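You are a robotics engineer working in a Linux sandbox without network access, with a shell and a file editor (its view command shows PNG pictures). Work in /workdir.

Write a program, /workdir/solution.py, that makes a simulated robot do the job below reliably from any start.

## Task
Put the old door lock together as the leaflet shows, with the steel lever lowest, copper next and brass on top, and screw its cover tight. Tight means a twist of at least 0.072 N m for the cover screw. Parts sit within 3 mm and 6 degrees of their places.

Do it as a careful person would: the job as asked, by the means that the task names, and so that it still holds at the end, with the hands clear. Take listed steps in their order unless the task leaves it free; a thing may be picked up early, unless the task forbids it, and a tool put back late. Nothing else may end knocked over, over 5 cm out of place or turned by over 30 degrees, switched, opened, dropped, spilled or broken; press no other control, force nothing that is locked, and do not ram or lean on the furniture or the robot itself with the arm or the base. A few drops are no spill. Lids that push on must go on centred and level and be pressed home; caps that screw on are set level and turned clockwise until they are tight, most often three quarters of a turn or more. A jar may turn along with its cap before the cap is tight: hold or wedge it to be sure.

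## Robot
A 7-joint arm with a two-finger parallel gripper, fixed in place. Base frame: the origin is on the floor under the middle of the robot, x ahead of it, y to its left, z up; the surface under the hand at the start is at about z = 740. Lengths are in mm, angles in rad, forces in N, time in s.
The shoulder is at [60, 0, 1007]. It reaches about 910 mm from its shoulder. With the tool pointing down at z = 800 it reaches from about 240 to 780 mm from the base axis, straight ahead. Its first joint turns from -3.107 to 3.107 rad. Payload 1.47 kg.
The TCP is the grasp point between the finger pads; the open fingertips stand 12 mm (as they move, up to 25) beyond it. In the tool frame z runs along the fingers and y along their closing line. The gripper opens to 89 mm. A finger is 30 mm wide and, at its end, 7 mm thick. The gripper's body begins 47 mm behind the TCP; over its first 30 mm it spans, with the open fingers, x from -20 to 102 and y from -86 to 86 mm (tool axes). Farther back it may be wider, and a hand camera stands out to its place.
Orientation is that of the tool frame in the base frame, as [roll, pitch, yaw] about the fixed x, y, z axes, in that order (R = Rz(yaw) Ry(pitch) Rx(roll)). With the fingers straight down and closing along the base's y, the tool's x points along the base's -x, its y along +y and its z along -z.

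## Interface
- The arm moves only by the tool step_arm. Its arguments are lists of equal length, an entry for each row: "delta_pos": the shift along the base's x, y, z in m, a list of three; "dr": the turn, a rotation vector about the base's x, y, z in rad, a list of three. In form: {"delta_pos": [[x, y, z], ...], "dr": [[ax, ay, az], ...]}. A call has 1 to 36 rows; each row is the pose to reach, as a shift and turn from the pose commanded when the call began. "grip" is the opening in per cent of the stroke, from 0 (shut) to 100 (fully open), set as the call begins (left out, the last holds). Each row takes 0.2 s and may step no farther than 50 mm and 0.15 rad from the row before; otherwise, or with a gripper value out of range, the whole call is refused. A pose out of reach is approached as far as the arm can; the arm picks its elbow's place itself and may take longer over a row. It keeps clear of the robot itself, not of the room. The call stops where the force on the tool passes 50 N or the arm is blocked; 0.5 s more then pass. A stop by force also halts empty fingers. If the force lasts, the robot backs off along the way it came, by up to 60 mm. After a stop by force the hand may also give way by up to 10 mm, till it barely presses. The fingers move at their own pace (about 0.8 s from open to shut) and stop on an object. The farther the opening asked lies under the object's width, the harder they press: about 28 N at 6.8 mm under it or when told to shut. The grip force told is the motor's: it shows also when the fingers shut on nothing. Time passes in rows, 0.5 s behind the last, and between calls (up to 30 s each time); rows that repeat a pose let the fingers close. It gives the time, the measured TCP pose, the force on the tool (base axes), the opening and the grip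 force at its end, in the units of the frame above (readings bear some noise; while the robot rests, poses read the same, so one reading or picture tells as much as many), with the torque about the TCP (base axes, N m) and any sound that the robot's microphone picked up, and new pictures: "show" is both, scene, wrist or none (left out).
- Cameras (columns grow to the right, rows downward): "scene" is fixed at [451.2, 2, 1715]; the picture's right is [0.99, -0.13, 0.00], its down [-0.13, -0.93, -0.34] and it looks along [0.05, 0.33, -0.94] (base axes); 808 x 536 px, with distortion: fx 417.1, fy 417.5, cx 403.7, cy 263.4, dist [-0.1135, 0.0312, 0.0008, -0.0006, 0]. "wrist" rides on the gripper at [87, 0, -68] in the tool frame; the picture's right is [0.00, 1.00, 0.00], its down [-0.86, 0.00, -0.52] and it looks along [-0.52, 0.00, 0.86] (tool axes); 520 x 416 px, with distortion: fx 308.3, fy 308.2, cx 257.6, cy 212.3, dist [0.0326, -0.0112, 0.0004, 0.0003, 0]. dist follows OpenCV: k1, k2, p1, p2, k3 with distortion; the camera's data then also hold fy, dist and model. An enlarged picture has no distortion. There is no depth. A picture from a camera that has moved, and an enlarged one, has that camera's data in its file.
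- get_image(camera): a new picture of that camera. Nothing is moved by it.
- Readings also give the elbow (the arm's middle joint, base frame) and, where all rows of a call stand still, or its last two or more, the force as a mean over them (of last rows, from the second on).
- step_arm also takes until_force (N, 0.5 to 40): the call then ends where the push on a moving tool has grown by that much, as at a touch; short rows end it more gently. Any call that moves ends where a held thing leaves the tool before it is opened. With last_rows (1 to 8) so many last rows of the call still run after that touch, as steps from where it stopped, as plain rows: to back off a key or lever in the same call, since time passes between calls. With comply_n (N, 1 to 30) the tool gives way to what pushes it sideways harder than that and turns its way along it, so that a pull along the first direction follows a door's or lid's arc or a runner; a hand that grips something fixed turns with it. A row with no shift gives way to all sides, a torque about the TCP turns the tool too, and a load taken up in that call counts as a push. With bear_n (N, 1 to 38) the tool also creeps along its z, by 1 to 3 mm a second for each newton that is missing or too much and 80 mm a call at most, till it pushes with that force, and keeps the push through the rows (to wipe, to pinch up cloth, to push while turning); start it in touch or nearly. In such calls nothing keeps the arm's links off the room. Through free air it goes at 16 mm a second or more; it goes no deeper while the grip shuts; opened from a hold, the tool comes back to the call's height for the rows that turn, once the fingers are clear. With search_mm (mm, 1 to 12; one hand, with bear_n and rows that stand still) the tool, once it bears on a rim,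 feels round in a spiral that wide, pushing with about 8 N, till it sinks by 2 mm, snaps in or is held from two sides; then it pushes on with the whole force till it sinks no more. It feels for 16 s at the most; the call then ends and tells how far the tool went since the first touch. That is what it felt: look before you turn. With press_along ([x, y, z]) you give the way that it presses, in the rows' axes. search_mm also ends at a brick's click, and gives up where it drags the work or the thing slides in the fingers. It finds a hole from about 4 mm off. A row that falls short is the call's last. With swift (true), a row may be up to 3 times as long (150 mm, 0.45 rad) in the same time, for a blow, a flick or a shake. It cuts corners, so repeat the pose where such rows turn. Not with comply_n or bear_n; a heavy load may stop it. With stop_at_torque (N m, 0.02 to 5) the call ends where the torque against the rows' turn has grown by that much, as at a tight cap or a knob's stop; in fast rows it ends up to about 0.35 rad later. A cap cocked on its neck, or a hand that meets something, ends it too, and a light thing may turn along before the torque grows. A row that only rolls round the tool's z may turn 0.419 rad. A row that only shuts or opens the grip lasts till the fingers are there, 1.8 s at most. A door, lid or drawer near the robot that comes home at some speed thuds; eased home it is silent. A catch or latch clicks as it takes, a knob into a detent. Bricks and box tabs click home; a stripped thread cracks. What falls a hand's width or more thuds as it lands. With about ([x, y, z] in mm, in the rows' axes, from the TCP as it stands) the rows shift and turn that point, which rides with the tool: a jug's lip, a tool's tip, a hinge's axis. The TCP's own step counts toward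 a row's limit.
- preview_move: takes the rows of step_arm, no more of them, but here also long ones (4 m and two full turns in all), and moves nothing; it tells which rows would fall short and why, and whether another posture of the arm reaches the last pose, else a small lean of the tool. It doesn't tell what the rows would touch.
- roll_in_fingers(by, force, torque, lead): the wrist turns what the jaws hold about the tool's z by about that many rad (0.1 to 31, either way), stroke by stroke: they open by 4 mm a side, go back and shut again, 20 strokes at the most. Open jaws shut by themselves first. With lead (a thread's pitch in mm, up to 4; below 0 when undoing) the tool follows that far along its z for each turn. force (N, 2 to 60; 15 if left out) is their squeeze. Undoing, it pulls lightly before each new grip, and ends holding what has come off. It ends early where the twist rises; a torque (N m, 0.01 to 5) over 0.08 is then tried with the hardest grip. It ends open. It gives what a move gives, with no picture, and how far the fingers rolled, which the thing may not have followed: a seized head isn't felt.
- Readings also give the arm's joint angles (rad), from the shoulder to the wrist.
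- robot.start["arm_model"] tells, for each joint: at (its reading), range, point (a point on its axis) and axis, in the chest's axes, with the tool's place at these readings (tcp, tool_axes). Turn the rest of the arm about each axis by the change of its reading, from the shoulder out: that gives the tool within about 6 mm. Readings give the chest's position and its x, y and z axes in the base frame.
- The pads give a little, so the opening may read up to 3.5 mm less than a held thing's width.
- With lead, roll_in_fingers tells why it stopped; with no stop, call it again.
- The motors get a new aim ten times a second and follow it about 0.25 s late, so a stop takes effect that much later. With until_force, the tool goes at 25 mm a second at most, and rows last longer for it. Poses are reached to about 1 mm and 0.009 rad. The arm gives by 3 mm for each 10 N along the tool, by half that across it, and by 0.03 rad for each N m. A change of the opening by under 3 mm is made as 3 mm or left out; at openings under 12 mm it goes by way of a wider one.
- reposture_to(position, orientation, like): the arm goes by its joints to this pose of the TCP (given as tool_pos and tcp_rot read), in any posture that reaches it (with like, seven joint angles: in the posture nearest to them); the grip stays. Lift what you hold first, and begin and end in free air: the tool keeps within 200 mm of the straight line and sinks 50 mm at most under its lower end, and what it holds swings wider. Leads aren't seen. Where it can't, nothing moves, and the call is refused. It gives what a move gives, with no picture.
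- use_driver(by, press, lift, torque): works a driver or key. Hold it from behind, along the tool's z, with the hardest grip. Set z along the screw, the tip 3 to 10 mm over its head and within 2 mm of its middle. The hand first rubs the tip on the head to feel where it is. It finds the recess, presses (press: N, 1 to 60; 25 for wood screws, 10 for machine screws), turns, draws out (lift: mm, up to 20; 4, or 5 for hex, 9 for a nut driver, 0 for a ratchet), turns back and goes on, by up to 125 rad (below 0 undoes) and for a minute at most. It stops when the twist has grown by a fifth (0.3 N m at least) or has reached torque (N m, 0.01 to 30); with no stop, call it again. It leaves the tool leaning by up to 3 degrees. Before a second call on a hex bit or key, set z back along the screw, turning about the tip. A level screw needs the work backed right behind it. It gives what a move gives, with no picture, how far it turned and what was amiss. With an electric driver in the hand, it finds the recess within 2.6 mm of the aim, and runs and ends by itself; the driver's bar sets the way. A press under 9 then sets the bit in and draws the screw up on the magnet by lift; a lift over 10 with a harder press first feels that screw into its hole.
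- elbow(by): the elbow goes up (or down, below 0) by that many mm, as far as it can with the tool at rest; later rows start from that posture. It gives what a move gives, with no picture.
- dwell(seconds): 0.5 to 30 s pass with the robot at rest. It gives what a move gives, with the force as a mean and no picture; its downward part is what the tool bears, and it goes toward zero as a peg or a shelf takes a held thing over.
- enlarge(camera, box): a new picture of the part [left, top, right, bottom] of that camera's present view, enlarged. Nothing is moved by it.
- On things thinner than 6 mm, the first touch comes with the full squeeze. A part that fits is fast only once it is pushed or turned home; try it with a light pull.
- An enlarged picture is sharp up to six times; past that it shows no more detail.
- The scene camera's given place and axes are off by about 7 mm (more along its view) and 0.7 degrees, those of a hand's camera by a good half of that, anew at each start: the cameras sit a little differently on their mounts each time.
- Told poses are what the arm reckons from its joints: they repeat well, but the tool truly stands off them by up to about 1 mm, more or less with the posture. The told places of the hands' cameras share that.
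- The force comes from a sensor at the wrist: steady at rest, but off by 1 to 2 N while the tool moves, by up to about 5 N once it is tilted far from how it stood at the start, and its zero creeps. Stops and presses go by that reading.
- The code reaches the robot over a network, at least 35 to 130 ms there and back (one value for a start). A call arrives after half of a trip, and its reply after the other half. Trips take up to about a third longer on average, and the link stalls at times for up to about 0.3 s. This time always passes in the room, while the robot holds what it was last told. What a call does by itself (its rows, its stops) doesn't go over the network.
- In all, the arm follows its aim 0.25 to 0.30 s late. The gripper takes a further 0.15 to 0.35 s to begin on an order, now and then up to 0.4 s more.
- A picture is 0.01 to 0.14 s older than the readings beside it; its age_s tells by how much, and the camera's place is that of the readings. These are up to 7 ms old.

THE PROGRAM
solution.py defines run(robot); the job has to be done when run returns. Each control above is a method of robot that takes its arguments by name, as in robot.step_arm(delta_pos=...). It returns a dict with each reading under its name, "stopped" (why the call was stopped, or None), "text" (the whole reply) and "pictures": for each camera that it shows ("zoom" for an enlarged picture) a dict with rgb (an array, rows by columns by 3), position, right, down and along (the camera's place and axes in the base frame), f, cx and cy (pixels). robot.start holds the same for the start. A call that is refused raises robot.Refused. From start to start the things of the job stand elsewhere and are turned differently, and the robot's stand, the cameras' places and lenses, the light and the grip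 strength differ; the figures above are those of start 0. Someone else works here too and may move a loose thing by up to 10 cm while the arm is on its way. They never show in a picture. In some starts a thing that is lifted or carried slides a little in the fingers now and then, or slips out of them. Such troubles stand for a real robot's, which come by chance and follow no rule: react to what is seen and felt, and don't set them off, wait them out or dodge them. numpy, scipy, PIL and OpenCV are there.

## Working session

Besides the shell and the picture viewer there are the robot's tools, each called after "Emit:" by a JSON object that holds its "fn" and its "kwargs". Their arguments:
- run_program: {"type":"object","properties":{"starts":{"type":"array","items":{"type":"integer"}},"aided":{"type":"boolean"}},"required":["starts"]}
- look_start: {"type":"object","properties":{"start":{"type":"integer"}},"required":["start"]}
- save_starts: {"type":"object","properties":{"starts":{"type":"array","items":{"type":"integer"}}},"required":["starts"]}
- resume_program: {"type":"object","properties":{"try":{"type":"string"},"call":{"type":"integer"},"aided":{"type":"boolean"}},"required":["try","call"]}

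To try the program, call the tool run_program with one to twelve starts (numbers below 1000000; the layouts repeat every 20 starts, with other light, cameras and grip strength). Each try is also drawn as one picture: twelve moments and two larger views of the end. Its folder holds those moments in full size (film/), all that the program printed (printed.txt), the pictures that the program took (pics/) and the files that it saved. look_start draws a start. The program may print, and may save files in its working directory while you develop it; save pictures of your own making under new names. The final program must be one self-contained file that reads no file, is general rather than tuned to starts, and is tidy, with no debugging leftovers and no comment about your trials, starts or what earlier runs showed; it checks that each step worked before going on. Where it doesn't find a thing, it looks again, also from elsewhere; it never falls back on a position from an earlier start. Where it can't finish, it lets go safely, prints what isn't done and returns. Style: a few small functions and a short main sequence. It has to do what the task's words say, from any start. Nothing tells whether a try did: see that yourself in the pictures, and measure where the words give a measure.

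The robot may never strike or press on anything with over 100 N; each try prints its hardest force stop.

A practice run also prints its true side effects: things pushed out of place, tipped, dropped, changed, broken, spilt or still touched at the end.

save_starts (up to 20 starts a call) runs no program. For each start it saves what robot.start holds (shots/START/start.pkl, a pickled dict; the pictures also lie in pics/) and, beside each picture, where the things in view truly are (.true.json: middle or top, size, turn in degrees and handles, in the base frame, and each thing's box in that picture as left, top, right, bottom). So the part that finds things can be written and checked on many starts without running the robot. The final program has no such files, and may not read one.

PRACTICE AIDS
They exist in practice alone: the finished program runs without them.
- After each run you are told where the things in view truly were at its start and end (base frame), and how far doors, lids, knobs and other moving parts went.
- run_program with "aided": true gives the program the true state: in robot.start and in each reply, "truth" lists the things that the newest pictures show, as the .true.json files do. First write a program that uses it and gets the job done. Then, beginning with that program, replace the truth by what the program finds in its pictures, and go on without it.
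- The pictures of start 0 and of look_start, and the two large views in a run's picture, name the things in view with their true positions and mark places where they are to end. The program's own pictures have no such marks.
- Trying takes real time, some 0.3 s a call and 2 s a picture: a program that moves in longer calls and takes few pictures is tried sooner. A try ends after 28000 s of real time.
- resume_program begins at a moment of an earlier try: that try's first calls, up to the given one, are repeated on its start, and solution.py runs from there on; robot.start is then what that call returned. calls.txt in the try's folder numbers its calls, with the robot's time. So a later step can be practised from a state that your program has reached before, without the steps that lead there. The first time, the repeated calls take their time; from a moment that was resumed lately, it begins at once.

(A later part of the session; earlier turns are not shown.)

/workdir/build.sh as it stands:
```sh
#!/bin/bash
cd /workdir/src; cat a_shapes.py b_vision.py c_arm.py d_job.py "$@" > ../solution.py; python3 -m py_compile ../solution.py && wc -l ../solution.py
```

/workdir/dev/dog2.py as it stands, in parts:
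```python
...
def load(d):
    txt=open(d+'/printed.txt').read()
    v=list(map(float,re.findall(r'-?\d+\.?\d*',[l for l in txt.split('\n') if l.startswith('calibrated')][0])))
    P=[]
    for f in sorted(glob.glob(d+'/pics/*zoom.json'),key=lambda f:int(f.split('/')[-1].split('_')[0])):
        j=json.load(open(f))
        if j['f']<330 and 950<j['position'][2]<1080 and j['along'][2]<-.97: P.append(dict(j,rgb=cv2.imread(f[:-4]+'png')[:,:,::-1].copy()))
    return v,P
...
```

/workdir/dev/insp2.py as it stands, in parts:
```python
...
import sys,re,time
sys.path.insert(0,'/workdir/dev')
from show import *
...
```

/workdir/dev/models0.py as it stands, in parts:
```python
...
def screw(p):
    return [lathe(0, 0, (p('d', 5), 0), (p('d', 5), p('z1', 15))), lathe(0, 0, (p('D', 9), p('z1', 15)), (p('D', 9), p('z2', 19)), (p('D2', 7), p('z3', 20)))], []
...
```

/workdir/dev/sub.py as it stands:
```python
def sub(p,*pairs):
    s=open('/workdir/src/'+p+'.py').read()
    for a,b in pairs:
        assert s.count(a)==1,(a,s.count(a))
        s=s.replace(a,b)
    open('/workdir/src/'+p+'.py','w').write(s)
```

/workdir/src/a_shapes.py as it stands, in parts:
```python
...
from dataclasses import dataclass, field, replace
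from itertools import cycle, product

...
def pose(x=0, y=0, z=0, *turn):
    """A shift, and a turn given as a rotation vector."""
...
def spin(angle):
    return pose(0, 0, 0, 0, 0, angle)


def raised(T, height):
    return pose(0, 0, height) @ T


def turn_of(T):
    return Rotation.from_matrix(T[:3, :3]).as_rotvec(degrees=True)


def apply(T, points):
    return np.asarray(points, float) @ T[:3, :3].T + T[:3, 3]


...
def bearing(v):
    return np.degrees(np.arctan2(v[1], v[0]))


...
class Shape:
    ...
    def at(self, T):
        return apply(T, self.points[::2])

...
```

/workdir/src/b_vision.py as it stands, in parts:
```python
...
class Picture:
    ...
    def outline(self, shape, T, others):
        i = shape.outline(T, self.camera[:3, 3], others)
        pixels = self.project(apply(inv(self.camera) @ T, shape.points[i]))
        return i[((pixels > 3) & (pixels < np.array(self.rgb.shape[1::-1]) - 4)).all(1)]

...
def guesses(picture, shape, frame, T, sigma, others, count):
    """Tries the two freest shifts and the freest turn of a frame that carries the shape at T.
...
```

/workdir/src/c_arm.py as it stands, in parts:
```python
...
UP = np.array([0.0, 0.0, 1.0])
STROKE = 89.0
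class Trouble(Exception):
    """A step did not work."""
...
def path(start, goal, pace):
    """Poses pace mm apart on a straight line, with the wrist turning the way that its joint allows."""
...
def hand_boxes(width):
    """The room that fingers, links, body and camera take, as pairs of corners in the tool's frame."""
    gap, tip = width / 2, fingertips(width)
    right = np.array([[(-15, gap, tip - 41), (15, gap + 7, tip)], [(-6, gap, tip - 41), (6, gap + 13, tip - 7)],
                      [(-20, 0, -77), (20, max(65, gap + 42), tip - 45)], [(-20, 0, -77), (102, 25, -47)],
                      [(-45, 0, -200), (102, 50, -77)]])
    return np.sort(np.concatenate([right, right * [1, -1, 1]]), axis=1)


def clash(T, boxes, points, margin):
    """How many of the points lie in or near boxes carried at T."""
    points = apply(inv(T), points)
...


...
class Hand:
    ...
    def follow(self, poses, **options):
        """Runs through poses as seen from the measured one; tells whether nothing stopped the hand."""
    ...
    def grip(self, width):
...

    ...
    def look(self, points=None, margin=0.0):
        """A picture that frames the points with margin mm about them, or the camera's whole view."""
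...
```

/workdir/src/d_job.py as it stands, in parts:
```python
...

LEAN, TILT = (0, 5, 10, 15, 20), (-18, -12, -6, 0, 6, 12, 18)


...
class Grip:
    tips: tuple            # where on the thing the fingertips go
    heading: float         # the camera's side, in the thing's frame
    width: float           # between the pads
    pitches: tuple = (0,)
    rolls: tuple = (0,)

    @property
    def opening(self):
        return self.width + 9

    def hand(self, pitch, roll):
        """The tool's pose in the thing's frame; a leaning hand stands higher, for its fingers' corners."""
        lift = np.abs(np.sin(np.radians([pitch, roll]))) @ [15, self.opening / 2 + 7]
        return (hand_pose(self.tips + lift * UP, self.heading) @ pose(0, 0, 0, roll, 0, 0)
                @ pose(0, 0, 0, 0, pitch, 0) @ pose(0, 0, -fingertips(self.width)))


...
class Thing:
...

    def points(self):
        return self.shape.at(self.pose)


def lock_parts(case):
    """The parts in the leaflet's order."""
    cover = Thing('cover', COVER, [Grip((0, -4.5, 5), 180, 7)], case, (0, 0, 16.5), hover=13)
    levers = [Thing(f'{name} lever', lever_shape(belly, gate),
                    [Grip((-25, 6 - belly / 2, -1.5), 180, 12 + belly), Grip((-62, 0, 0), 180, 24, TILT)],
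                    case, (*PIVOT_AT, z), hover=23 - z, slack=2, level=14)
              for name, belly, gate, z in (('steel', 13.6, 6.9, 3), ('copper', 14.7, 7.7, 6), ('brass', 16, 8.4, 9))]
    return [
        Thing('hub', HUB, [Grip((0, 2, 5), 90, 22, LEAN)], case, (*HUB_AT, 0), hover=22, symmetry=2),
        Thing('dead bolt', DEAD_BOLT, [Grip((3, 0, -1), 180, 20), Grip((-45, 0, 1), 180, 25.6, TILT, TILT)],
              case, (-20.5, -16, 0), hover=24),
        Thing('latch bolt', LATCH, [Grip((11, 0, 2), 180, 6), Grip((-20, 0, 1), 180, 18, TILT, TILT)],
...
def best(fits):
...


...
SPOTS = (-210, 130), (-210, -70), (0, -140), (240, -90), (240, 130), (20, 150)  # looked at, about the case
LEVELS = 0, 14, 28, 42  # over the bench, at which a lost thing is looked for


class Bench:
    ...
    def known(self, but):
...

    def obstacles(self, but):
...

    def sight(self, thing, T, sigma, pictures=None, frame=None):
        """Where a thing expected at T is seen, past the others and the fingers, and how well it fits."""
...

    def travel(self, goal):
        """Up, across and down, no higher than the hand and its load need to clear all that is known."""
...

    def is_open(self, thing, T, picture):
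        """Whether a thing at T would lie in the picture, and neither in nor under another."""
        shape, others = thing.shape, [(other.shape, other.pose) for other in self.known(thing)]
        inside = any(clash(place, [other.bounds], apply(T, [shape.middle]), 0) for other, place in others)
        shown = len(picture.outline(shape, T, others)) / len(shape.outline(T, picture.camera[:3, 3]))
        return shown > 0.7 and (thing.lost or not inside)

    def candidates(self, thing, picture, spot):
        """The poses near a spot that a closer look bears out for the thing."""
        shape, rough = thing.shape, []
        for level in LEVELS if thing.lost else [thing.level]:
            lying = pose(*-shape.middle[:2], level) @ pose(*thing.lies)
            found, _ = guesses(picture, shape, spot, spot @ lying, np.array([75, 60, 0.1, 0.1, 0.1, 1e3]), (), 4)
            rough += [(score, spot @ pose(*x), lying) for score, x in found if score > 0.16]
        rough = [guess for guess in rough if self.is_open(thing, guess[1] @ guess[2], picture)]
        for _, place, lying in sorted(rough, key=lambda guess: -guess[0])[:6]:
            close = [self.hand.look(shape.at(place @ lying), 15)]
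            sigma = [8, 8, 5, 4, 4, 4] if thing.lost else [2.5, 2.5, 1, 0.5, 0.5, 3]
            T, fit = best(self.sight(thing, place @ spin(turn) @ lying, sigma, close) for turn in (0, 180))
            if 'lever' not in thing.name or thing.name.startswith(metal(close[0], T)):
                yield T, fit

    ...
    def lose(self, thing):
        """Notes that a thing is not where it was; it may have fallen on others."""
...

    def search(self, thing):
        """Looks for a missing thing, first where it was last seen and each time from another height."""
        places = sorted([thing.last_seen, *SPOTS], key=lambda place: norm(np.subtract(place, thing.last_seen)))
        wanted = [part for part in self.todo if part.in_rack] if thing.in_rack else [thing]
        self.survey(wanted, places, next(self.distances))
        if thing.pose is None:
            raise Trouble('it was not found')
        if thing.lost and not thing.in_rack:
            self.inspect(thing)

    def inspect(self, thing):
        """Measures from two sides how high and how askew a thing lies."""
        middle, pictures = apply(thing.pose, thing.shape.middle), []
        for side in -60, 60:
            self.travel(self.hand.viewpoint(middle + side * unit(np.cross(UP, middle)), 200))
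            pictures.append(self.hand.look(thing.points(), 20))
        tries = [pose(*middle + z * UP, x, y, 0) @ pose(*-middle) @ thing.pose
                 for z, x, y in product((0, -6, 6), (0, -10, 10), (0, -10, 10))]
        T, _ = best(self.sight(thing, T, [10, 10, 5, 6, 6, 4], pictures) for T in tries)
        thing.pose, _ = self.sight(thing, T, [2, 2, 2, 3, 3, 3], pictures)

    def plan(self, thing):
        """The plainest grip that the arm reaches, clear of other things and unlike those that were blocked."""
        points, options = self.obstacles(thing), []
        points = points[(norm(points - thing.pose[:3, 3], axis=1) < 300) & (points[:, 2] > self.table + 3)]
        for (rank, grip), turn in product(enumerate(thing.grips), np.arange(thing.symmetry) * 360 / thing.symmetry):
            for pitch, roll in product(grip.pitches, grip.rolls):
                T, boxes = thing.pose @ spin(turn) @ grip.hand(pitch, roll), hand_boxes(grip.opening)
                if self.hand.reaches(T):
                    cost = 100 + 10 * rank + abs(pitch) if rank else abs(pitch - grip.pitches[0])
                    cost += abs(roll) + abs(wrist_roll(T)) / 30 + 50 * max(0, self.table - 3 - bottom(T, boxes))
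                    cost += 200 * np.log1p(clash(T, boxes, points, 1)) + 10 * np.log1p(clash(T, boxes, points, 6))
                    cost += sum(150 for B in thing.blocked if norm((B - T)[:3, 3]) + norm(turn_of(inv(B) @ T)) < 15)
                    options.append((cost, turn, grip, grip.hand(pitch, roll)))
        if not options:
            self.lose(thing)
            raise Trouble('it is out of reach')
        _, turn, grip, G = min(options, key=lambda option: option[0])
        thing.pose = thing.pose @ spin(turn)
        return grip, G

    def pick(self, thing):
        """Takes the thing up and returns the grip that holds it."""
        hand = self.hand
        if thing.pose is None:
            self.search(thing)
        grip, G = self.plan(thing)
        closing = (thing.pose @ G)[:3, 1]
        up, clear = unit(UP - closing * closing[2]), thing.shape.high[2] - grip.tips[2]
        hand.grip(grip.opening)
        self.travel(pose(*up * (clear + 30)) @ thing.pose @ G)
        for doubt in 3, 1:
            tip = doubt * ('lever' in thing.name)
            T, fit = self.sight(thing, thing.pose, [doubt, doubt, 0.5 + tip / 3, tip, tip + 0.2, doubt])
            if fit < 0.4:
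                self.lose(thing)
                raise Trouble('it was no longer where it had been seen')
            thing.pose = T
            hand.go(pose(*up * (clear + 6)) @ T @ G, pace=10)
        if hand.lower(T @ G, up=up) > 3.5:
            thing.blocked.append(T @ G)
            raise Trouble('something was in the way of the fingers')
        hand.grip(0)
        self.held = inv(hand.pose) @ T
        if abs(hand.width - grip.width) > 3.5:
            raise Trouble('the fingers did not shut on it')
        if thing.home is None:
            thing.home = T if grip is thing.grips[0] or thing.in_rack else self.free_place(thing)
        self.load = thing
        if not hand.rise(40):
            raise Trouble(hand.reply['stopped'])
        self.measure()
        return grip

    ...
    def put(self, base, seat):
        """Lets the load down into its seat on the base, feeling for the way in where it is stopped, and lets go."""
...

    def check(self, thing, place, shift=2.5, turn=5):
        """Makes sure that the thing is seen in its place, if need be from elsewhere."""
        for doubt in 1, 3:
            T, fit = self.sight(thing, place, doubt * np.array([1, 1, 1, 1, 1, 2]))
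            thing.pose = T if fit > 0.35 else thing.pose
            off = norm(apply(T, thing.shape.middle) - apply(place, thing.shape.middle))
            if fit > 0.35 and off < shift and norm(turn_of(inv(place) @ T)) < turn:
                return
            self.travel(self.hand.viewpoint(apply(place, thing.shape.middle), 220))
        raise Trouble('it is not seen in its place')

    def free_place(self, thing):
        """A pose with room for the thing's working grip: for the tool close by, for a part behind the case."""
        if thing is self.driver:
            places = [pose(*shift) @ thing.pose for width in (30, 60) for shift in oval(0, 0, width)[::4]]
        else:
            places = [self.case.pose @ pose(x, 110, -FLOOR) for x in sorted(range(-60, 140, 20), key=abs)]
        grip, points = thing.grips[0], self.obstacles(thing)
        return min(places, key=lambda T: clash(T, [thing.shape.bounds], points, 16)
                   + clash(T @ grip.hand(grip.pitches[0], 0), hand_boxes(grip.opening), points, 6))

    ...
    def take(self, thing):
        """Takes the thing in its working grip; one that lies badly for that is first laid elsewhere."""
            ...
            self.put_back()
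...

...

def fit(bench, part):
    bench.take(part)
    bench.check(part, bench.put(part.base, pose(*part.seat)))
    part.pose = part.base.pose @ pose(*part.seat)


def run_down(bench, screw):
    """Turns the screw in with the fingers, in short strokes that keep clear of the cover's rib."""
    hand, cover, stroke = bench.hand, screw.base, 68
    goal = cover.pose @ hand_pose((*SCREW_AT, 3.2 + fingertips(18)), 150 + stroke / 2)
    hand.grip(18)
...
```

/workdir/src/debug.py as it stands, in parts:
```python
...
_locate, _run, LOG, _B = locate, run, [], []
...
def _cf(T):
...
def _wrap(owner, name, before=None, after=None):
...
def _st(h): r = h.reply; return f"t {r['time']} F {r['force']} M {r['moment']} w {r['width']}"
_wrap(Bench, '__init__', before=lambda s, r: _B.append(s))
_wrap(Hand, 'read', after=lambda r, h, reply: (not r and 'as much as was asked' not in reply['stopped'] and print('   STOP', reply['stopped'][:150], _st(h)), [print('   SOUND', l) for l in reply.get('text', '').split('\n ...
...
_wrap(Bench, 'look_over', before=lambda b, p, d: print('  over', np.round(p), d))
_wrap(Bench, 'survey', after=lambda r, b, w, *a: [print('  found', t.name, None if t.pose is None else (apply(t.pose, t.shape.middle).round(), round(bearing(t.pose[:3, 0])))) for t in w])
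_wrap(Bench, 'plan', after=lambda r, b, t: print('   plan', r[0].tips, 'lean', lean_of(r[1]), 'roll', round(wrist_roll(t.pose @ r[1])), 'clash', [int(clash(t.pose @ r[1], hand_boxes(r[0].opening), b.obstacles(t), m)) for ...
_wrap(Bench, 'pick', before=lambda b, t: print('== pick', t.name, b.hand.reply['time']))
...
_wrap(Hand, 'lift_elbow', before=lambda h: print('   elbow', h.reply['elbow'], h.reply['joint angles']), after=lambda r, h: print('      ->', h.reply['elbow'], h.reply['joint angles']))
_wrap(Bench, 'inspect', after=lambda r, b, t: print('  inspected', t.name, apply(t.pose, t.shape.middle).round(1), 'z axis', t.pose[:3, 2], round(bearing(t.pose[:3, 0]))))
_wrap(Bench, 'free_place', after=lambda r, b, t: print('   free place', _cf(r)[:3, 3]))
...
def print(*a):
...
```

View /workdir/pics/a.png

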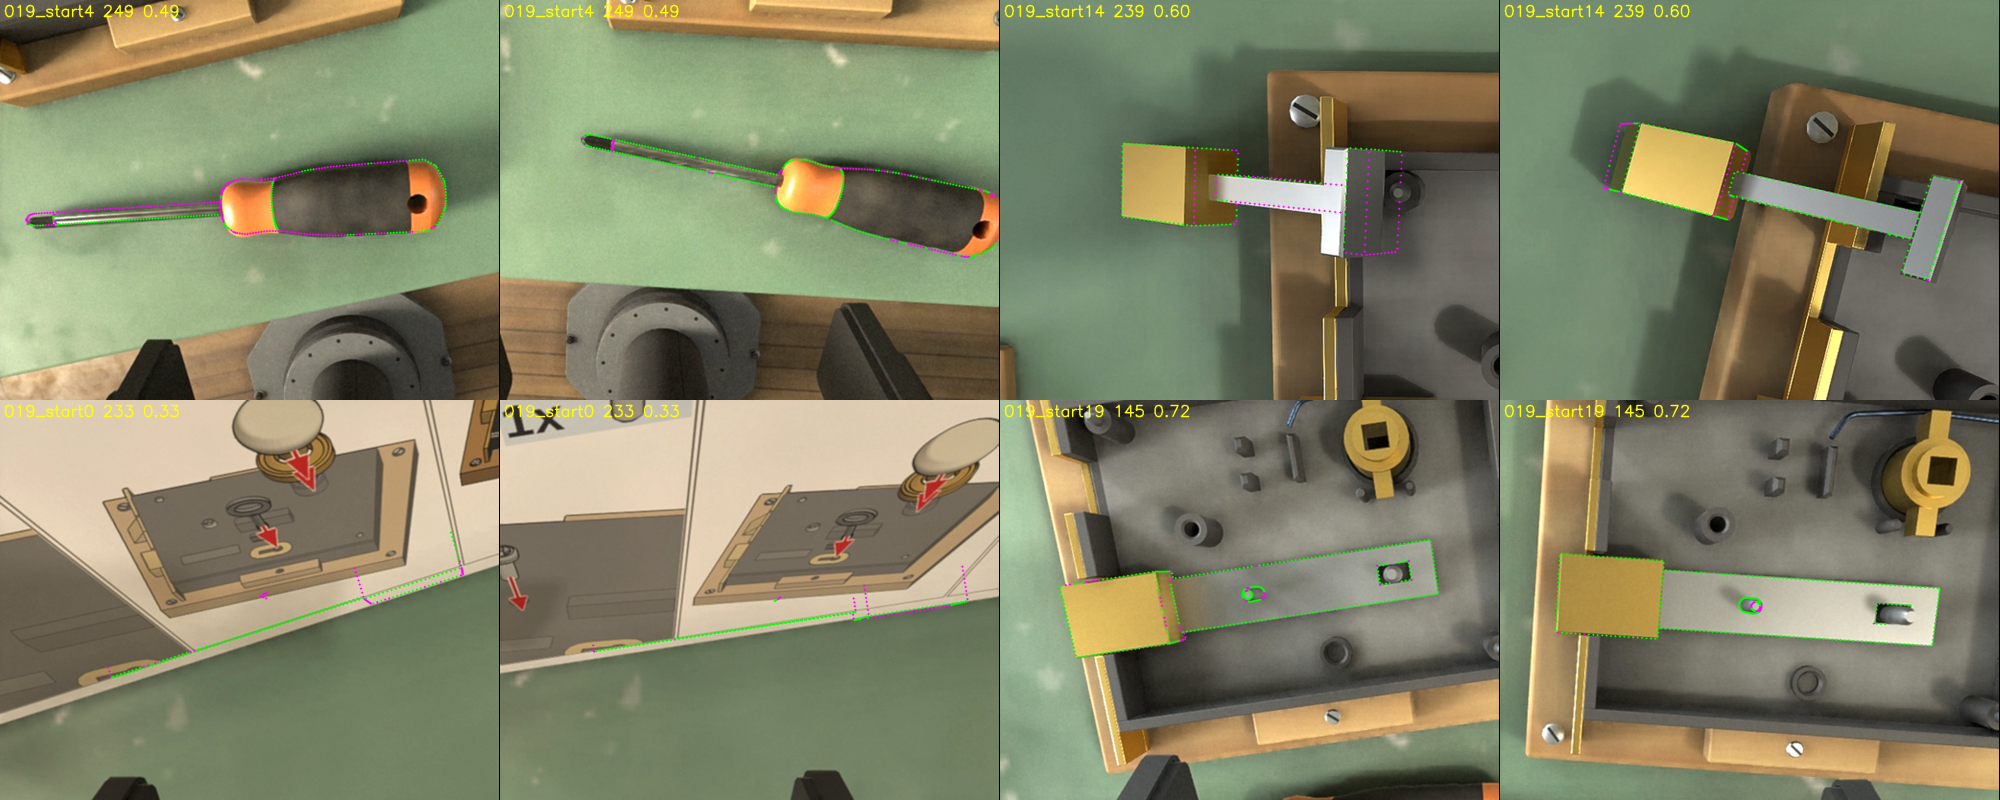

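```bash
cd /workdir; cp -r src old/src_019; python3 - <<'E'
import sys
sys.path.insert(0,'dev')
from sub import sub
sub('c_arm',("[(-6, gap, tip - 41), (6, gap + 13, tip - 7)]","[(-8, gap, tip - 41), (8, gap + 14.5, tip - 7)]"))
sub('d_job',
('''    @property
    def opening(self):
        return self.width + 9

''',''),
("@ [15, self.opening / 2 + 7]","@ [15, self.width / 2 + 11]"),
('''    def points(self):
        return self.shape.at(self.pose)
''','''    def points(self):
        return self.shape.at(self.pose)

    def turns(self):
        """The turns about its z that leave it as it is."""
        return [spin(k * 360 / self.symmetry) for k in range(self.symmetry)]

    def lying(self, level, *tilt):
        """Its pose with its middle over the origin, on a top at that level and then tilted."""
        return pose(0, 0, level, *tilt) @ pose(*-self.shape.middle[:2]) @ pose(*self.lies)

    def sits(self, place, shift=2.5, turn=5):
        off = norm(apply(self.pose, self.shape.middle) - apply(place, self.shape.middle))
        return off < shift and any(norm(turn_of(inv(place) @ self.pose @ S)) < turn for S in self.turns())
'''),
('''LEVELS = 0, 14, 28, 42  # over the bench, at which a lost thing is looked for
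''','''FALLEN = ((0,), (14,), (28,), (42,), (18, 0, 18, 0), (18, 0, -18, 0), (24, 0, 34, 0), (24, 0, -34, 0),
          (20, 28, 0, 0), (20, -28, 0, 0))  # the levels and tilts at which a lost thing is looked for
'''),
('''    def is_open(self, thing, T, picture):
        """Whether a thing at T would lie in the picture, and neither in nor under another."""
        shape, others = thing.shape, [(other.shape, other.pose) for other in self.known(thing)]
        inside = any(clash(place, [other.bounds], apply(T, [shape.middle]), 0) for other, place in others)
        shown = len(picture.outline(shape, T, others)) / len(shape.outline(T, picture.camera[:3, 3]))
        return shown > 0.7 and (thing.lost or not inside)
''','''    def shown(self, thing, T, picture):
        """The share of a thing at T that the picture would show; only a lost one may lie among another's parts."""
        shape, others = thing.shape, [(other.shape, other.pose) for other in self.known(thing)]
        if not thing.lost and any(clash(place, [other.bounds], apply(T, [shape.middle]), 0) for other, place in others):
            return 0
        return len(picture.outline(shape, T, others)) / len(shape.outline(T, picture.camera[:3, 3]))

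    def match(self, thing, tries, sigma, pictures):
        """The pose near one of the tries that the pictures bear out best, with what is hidden counting against it."""
        def near(T, sigma):
            T, fit = self.sight(thing, T, sigma, pictures)
            return T, fit * np.mean([self.shown(thing, T, picture) for picture in pictures])
        found = best(near(T, sigma) for T in tries)
        return best([found, near(found[0], np.minimum(sigma, 2))])
'''),
('''        shape, rough = thing.shape, []
        for level in LEVELS if thing.lost else [thing.level]:
            lying = pose(*-shape.middle[:2], level) @ pose(*thing.lies)
            found, _ = guesses(picture, shape, spot, spot @ lying, np.array([75, 60, 0.1, 0.1, 0.1, 1e3]), (), 4)
            rough += [(score, spot @ pose(*x), lying) for score, x in found if score > 0.16]
        rough = [guess for guess in rough if self.is_open(thing, guess[1] @ guess[2], picture)]
        for _, place, lying in sorted(rough, key=lambda guess: -guess[0])[:6]:
            close = [self.hand.look(shape.at(place @ lying), 15)]
            sigma = [8, 8, 5, 4, 4, 4] if thing.lost else [2.5, 2.5, 1, 0.5, 0.5, 3]
            T, fit = best(self.sight(thing, place @ spin(turn) @ lying, sigma, close) for turn in (0, 180))
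''','''        shape, rough = thing.shape, []
        for lying in starmap(thing.lying, FALLEN if thing.lost else [[thing.level]]):
            found, _ = guesses(picture, shape, spot, spot @ lying, np.array([75, 60, 0.1, 0.1, 0.1, 1e3]), (), 4)
            rough += [(score, spot @ pose(*x), lying) for score, x in found
                      if score > 0.16 and self.shown(thing, spot @ pose(*x) @ lying, picture) > 0.7]
        for _, place, lying in sorted(rough, key=lambda guess: -guess[0])[:6]:
            close = [self.hand.look(shape.at(place @ lying), 15)]
            sigma = [6, 6, 5, 4, 4, 5] if thing.lost else [2.5, 2.5, 1, 0.5, 0.5, 3]
            T, fit = self.match(thing, [place @ lying, place @ spin(180) @ lying], sigma, close)
'''),
('''        if thing.pose is None:
            raise Trouble('it was not found')
        if thing.lost and not thing.in_rack:
            self.inspect(thing)
''','''        if thing.pose is not None and thing.lost and not thing.in_rack:
            thing.pose = self.inspect(thing)
        if thing.pose is None:
            raise Trouble('it was not found')
'''),
('''        """Measures from two sides how high and how askew a thing lies."""
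        middle, pictures = apply(thing.pose, thing.shape.middle), []
''','''        """A thing's pose as seen from two sides; it is taken to lie flat on the bench unless they show otherwise."""
        T, middle, pictures = thing.pose, apply(thing.pose, thing.shape.middle), []
'''),
('''        tries = [pose(*middle + z * UP, x, y, 0) @ pose(*-middle) @ thing.pose
                 for z, x, y in product((0, -6, 6), (0, -10, 10), (0, -10, 10))]
        T, _ = best(self.sight(thing, T, [10, 10, 5, 6, 6, 4], pictures) for T in tries)
        thing.pose, _ = self.sight(thing, T, [2, 2, 2, 3, 3, 3], pictures)
''','''        for tilts in (0, 0), (0, 14), (0, -14), (0, 28), (0, -28), (20, 0), (-20, 0):
            pass
'''))
E
python3 - <<'E'
import sys
sys.path.insert(0,'/workdir/dev')
from sub import sub
sub('d_job',
('''        for tilts in (0, 0), (0, 14), (0, -14), (0, 28), (0, -28), (20, 0), (-20, 0):
            pass
''','''        for step in 14, 7:
            tilts = step * np.array([(0, 0), (0, 1), (0, -1), (0, 2), (0, -2), (1.5, 0), (-1.5, 0)])
            tries = [raised(T, z) @ pose(*thing.shape.middle, *tilt, 0) @ pose(*-thing.shape.middle)
                     for z in (0, -step / 2, step / 2) for tilt in tilts]
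            T, fit = self.match(thing, tries, [8, 8, 4, 4, 4, 5], pictures)
        flat = pose(*apply(T, thing.shape.middle)[:2], self.table) @ spin(bearing(T[:3, 0])) @ thing.lying(0)
        flat, flat_fit = self.match(thing, [flat], [3, 3, 0.7, 0, 0, 3], pictures)
        if thing is self.driver:
            T = T @ pose(0, 0, 0, bearing([T[2, 2], -T[2, 1]]), 0, 0)
        return None if fit < 0.36 else flat if flat_fit > 0.87 * fit else T
'''),
('''        for (rank, grip), turn in product(enumerate(thing.grips), np.arange(thing.symmetry) * 360 / thing.symmetry):
            for pitch, roll in product(grip.pitches, grip.rolls):
                T, boxes = thing.pose @ spin(turn) @ grip.hand(pitch, roll), hand_boxes(grip.opening)
''','''        for (rank, grip), turn, play in product(enumerate(thing.grips), thing.turns(), (PLAY, 5)):
            for pitch, roll in product(grip.pitches, grip.rolls):
                T, boxes = thing.pose @ turn @ grip.hand(pitch, roll), hand_boxes(grip.width + play)
'''),
('''                    cost += 200 * np.log1p(clash(T, boxes, points, 1)) + 10 * np.log1p(clash(T, boxes, points, 6))
                    cost += sum(150 for B in thing.blocked if norm((B - T)[:3, 3]) + norm(turn_of(inv(B) @ T)) < 15)
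                    options.append((cost, turn, grip, grip.hand(pitch, roll)))
''','''                    cost += np.log1p([clash(T, boxes, points, margin) for margin in (0.5, 2, 6)]) @ [200, 30, 10]
                    cost += sum(150 for B in thing.blocked if norm((B - T)[:3, 3]) + norm(turn_of(inv(B) @ T)) < 15)
                    options.append((cost + 10 * (PLAY - play), turn, grip, grip.hand(pitch, roll), play))
'''),
('''        _, turn, grip, G = min(options, key=lambda option: option[0])
        thing.pose = thing.pose @ spin(turn)
        return grip, G
''','''        _, turn, *chosen = min(options, key=lambda option: option[0])
        thing.pose = thing.pose @ turn
        return chosen
'''),
("        grip, G = self.plan(thing)\n","        grip, G, play = self.plan(thing)\n"),
("        hand.grip(grip.opening)\n","        hand.grip(grip.width + play)\n"),
('''            thing.blocked.append(T @ G)
            raise Trouble('something was in the way of the fingers')
''','''            thing.blocked.append(T @ G)
            self.lose(thing)
            raise Trouble('something was in the way of the fingers')
'''),
('''        if abs(hand.width - grip.width) > 3.5:
            raise''','''        if abs(hand.width - grip.width) > 3.5:
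            self.lose(thing)
            raise'''),
('''    def check(self, thing, place, shift=2.5, turn=5):''','''    def check(self, thing, place, **tolerances):'''),
('''            off = norm(apply(T, thing.shape.middle) - apply(place, thing.shape.middle))
            if fit > 0.35 and off < shift and norm(turn_of(inv(place) @ T)) < turn:
''','''            if fit > 0.35 and thing.sits(place, **tolerances):
'''),
("hand_boxes(grip.opening), points, 6))","hand_boxes(grip.width + PLAY), points, 6))"),
('''LEAN, TILT = (0, 5, 10, 15, 20), (-18, -12, -6, 0, 6, 12, 18)
''','''LEAN, TILT = (0, 5, 10, 15, 20), (-27, -18, -9, 0, 9, 18, 27)
PLAY = 9  # how much wider than a thing the fingers open where there is room
'''),
('''def fit(bench, part):
    bench.take(part)
    bench.check(part, bench.put(part.base, pose(*part.seat)))
''','''def fit(bench, part):
    """Puts a part into its seat, unless it was lost and has fallen in."""
    place, missing = part.base.pose @ pose(*part.seat), part.pose is None
    if missing:
        bench.search(part)
    if not (missing and part.sits(place)):
        bench.take(part)
        place = bench.put(part.base, pose(*part.seat))
    bench.check(part, place)
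'''))
sub('a_shapes',("from itertools import cycle, product","from itertools import cycle, product, starmap"))
sub('debug',
("'clash', [int(clash(t.pose @ r[1], hand_boxes(r[0].opening), b.obstacles(t), m)) for m in (1, 6)]","'play', r[2], 'clash', [int(clash(t.pose @ r[1], hand_boxes(r[0].width + r[2]), b.obstacles(t), m)) for m in (0.5, 2, 6)]"),
("print('  inspected', t.name, apply(t.pose, t.shape.middle).round(1), 'z axis', t.pose[:3, 2], round(bearing(t.pose[:3, 0])))","print('  inspected', t.name, None if r is None else (apply(r, t.shape.middle).round(1), 'z axis', r[:3, 2], round(bearing(r[:3, 0])), 'log', len(LOG) - 1), _truth(t))"),
("_wrap(Bench, '__init__', before=lambda s, r: _B.append(s))","""_TRUE = {}
def _truth(t):
    return [(v['centre'], v['yaw'], 'tilt', v['tilt'], v['foot_top_z']) for k, v in _TRUE.items() if k.endswith(t.name)]
def _spy(s, robot):
    _B.append(s)
    f = robot.enlarge
    def g(**k):
        r = f(**k)
        for v in r.get('truth') or []: _TRUE[v['name']] = v
        return r
    robot.enlarge = g
_wrap(Bench, '__init__', before=_spy)
_wrap(Bench, 'match', after=lambda r, b, t, *a: print('    match', t.name, round(r[1], 2), apply(r[0], t.shape.middle).round(), r[0][:3, 2]))
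_wrap(Hand, 'grip', after=lambda r, h, w: w == 0 and print('   shut', h.width))"""),
("round(bearing(t.pose[:3, 0])))) for t in w])","round(bearing(t.pose[:3, 0]))), _truth(t)) for t in w])"))
E
sed -n '/def plan/,/def measure/p' src/d_job.py; ./build.sh debug.py
```

```text
    def plan(self, thing):
        """The plainest grip that the arm reaches, clear of other things and unlike those that were blocked."""
        points, options = self.obstacles(thing), []
        points = points[(norm(points - thing.pose[:3, 3], axis=1) < 300) & (points[:, 2] > self.table + 3)]
        for (rank, grip), turn, play in product(enumerate(thing.grips), thing.turns(), (PLAY, 5)):
            for pitch, roll in product(grip.pitches, grip.rolls):
                T, boxes = thing.pose @ turn @ grip.hand(pitch, roll), hand_boxes(grip.width + play)
                if self.hand.reaches(T):
                    cost = 100 + 10 * rank + abs(pitch) if rank else abs(pitch - grip.pitches[0])
                    cost += abs(roll) + abs(wrist_roll(T)) / 30 + 50 * max(0, self.table - 3 - bottom(T, boxes))
                    cost += np.log1p([clash(T, boxes, points, margin) for margin in (0.5, 2, 6)]) @ [200, 30, 10]
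                    cost += sum(150 for B in thing.blocked if norm((B - T)[:3, 3]) + norm(turn_of(inv(B) @ T)) < 15)
                    options.append((cost + 10 * (PLAY - play), turn, grip, grip.hand(pitch, roll), play))
        if not options:
            self.lose(thing)
            raise Trouble('it is out of reach')
        _, turn, *chosen = min(options, key=lambda option: option[0])
        thing.pose = thing.pose @ turn
        return chosen

    def pick(self, thing):
        """Takes the thing up and returns the grip that holds it."""
        hand = self.hand
        if thing.pose is None:
            self.search(thing)
        grip, G, play = self.plan(thing)
        closing = (thing.pose @ G)[:3, 1]
        up, clear = unit(UP - closing * closing[2]), thing.shape.high[2] - grip.tips[2]
        hand.grip(grip.width + play)
        self.travel(pose(*up * (clear + 30)) @ thing.pose @ G)
        for doubt in 3, 1:
            tip = doubt * ('lever' in thing.name)
            T, fit = self.sight(thing, thing.pose, [doubt, doubt, 0.5 + tip / 3, tip, tip + 0.2, doubt])
            if fit < 0.4:
                self.lose(thing)
                raise Trouble('it was no longer where it had been seen')
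            thing.pose = T
            hand.go(pose(*up * (clear + 6)) @ T @ G, pace=10)
        if hand.lower(T @ G, up=up) > 3.5:
            thing.blocked.append(T @ G)
            self.lose(thing)
            raise Trouble('something was in the way of the fingers')
        hand.grip(0)
        self.held = inv(hand.pose) @ T
        if abs(hand.width - grip.width) > 3.5:
            self.lose(thing)
            raise Trouble('the fingers did not shut on it')
        if thing.home is None:
            thing.home = T if grip is thing.grips[0] or thing.in_rack else self.free_place(thing)
        self.load = thing
        if not hand.rise(40):
            raise Trouble(hand.reply['stopped'])
        self.measure()
        return grip

    def measure(self, *more):
1155 ../solution.py
```

```bash
cd /workdir; cat > src/drop.py <<'E'


# deliberate releases, to try the recovery
_rng = np.random.default_rng()
_plan = {n: _rng.uniform(0.1, 0.95) for n in ('hub', 'dead bolt', 'latch bolt', 'steel lever', 'copper lever', 'brass lever', 'cover', 'rose', 'screwdriver') if _rng.random() < 0.8}
_along = Hand.run_along
def _run_along(self, poses):
    b = _B[0]
    if b.load is not None and b.load.name in _plan and len(poses) > 4:
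        share = _plan.pop(b.load.name)
        way = np.cumsum([norm((B - A)[:3, 3]) for A, B in zip([self.pose] + poses, poses)])
        k = max(1, int(np.searchsorted(way, share * way[-1] * (0.5 if b.load is b.driver else 1))))
        _along(self, poses[:k])
        T = self.pose @ b.held
        print(f'DROP {b.load.name} share {share:.2f} at {apply(_cf(T), b.load.shape.middle).round()}')
        self.follow([self.pose] * 3, grip=min(100.0, (self.width + 8) / STROKE * 100))
        self.follow([self.pose] * 3, grip=0.0)
        raise Trouble('released')
    _along(self, poses)
Hand.run_along = _run_along
_persist = Bench.persist
def _go_on(self, step, thing):
    if thing.in_rack:
        thing.pose = thing.base.pose @ pose(*thing.seat) if thing is self.screw else thing.pose
        return
    try:
        _persist(self, step, thing)
    except Trouble as t:
        print('Not done:', t)
        if thing.name == 'cover': raise
Bench.persist = _go_on
def sweep(bench, screw):
    heading = bearing(screw.pose[:3, 3]) + 152
    bench.travel(raised(pose(*apply(screw.pose, (0, 0, 20))) @ spin(heading - 180) @ pose(0, 0, 0, 0, -90, 0) @ inv(bench.held), 16))
    return 1
E
sed -i 's/for _ in range(8):\n            try/X/' src/d_job.py; ./build.sh debug.py drop.py
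```

```text
1190 ../solution.py
```

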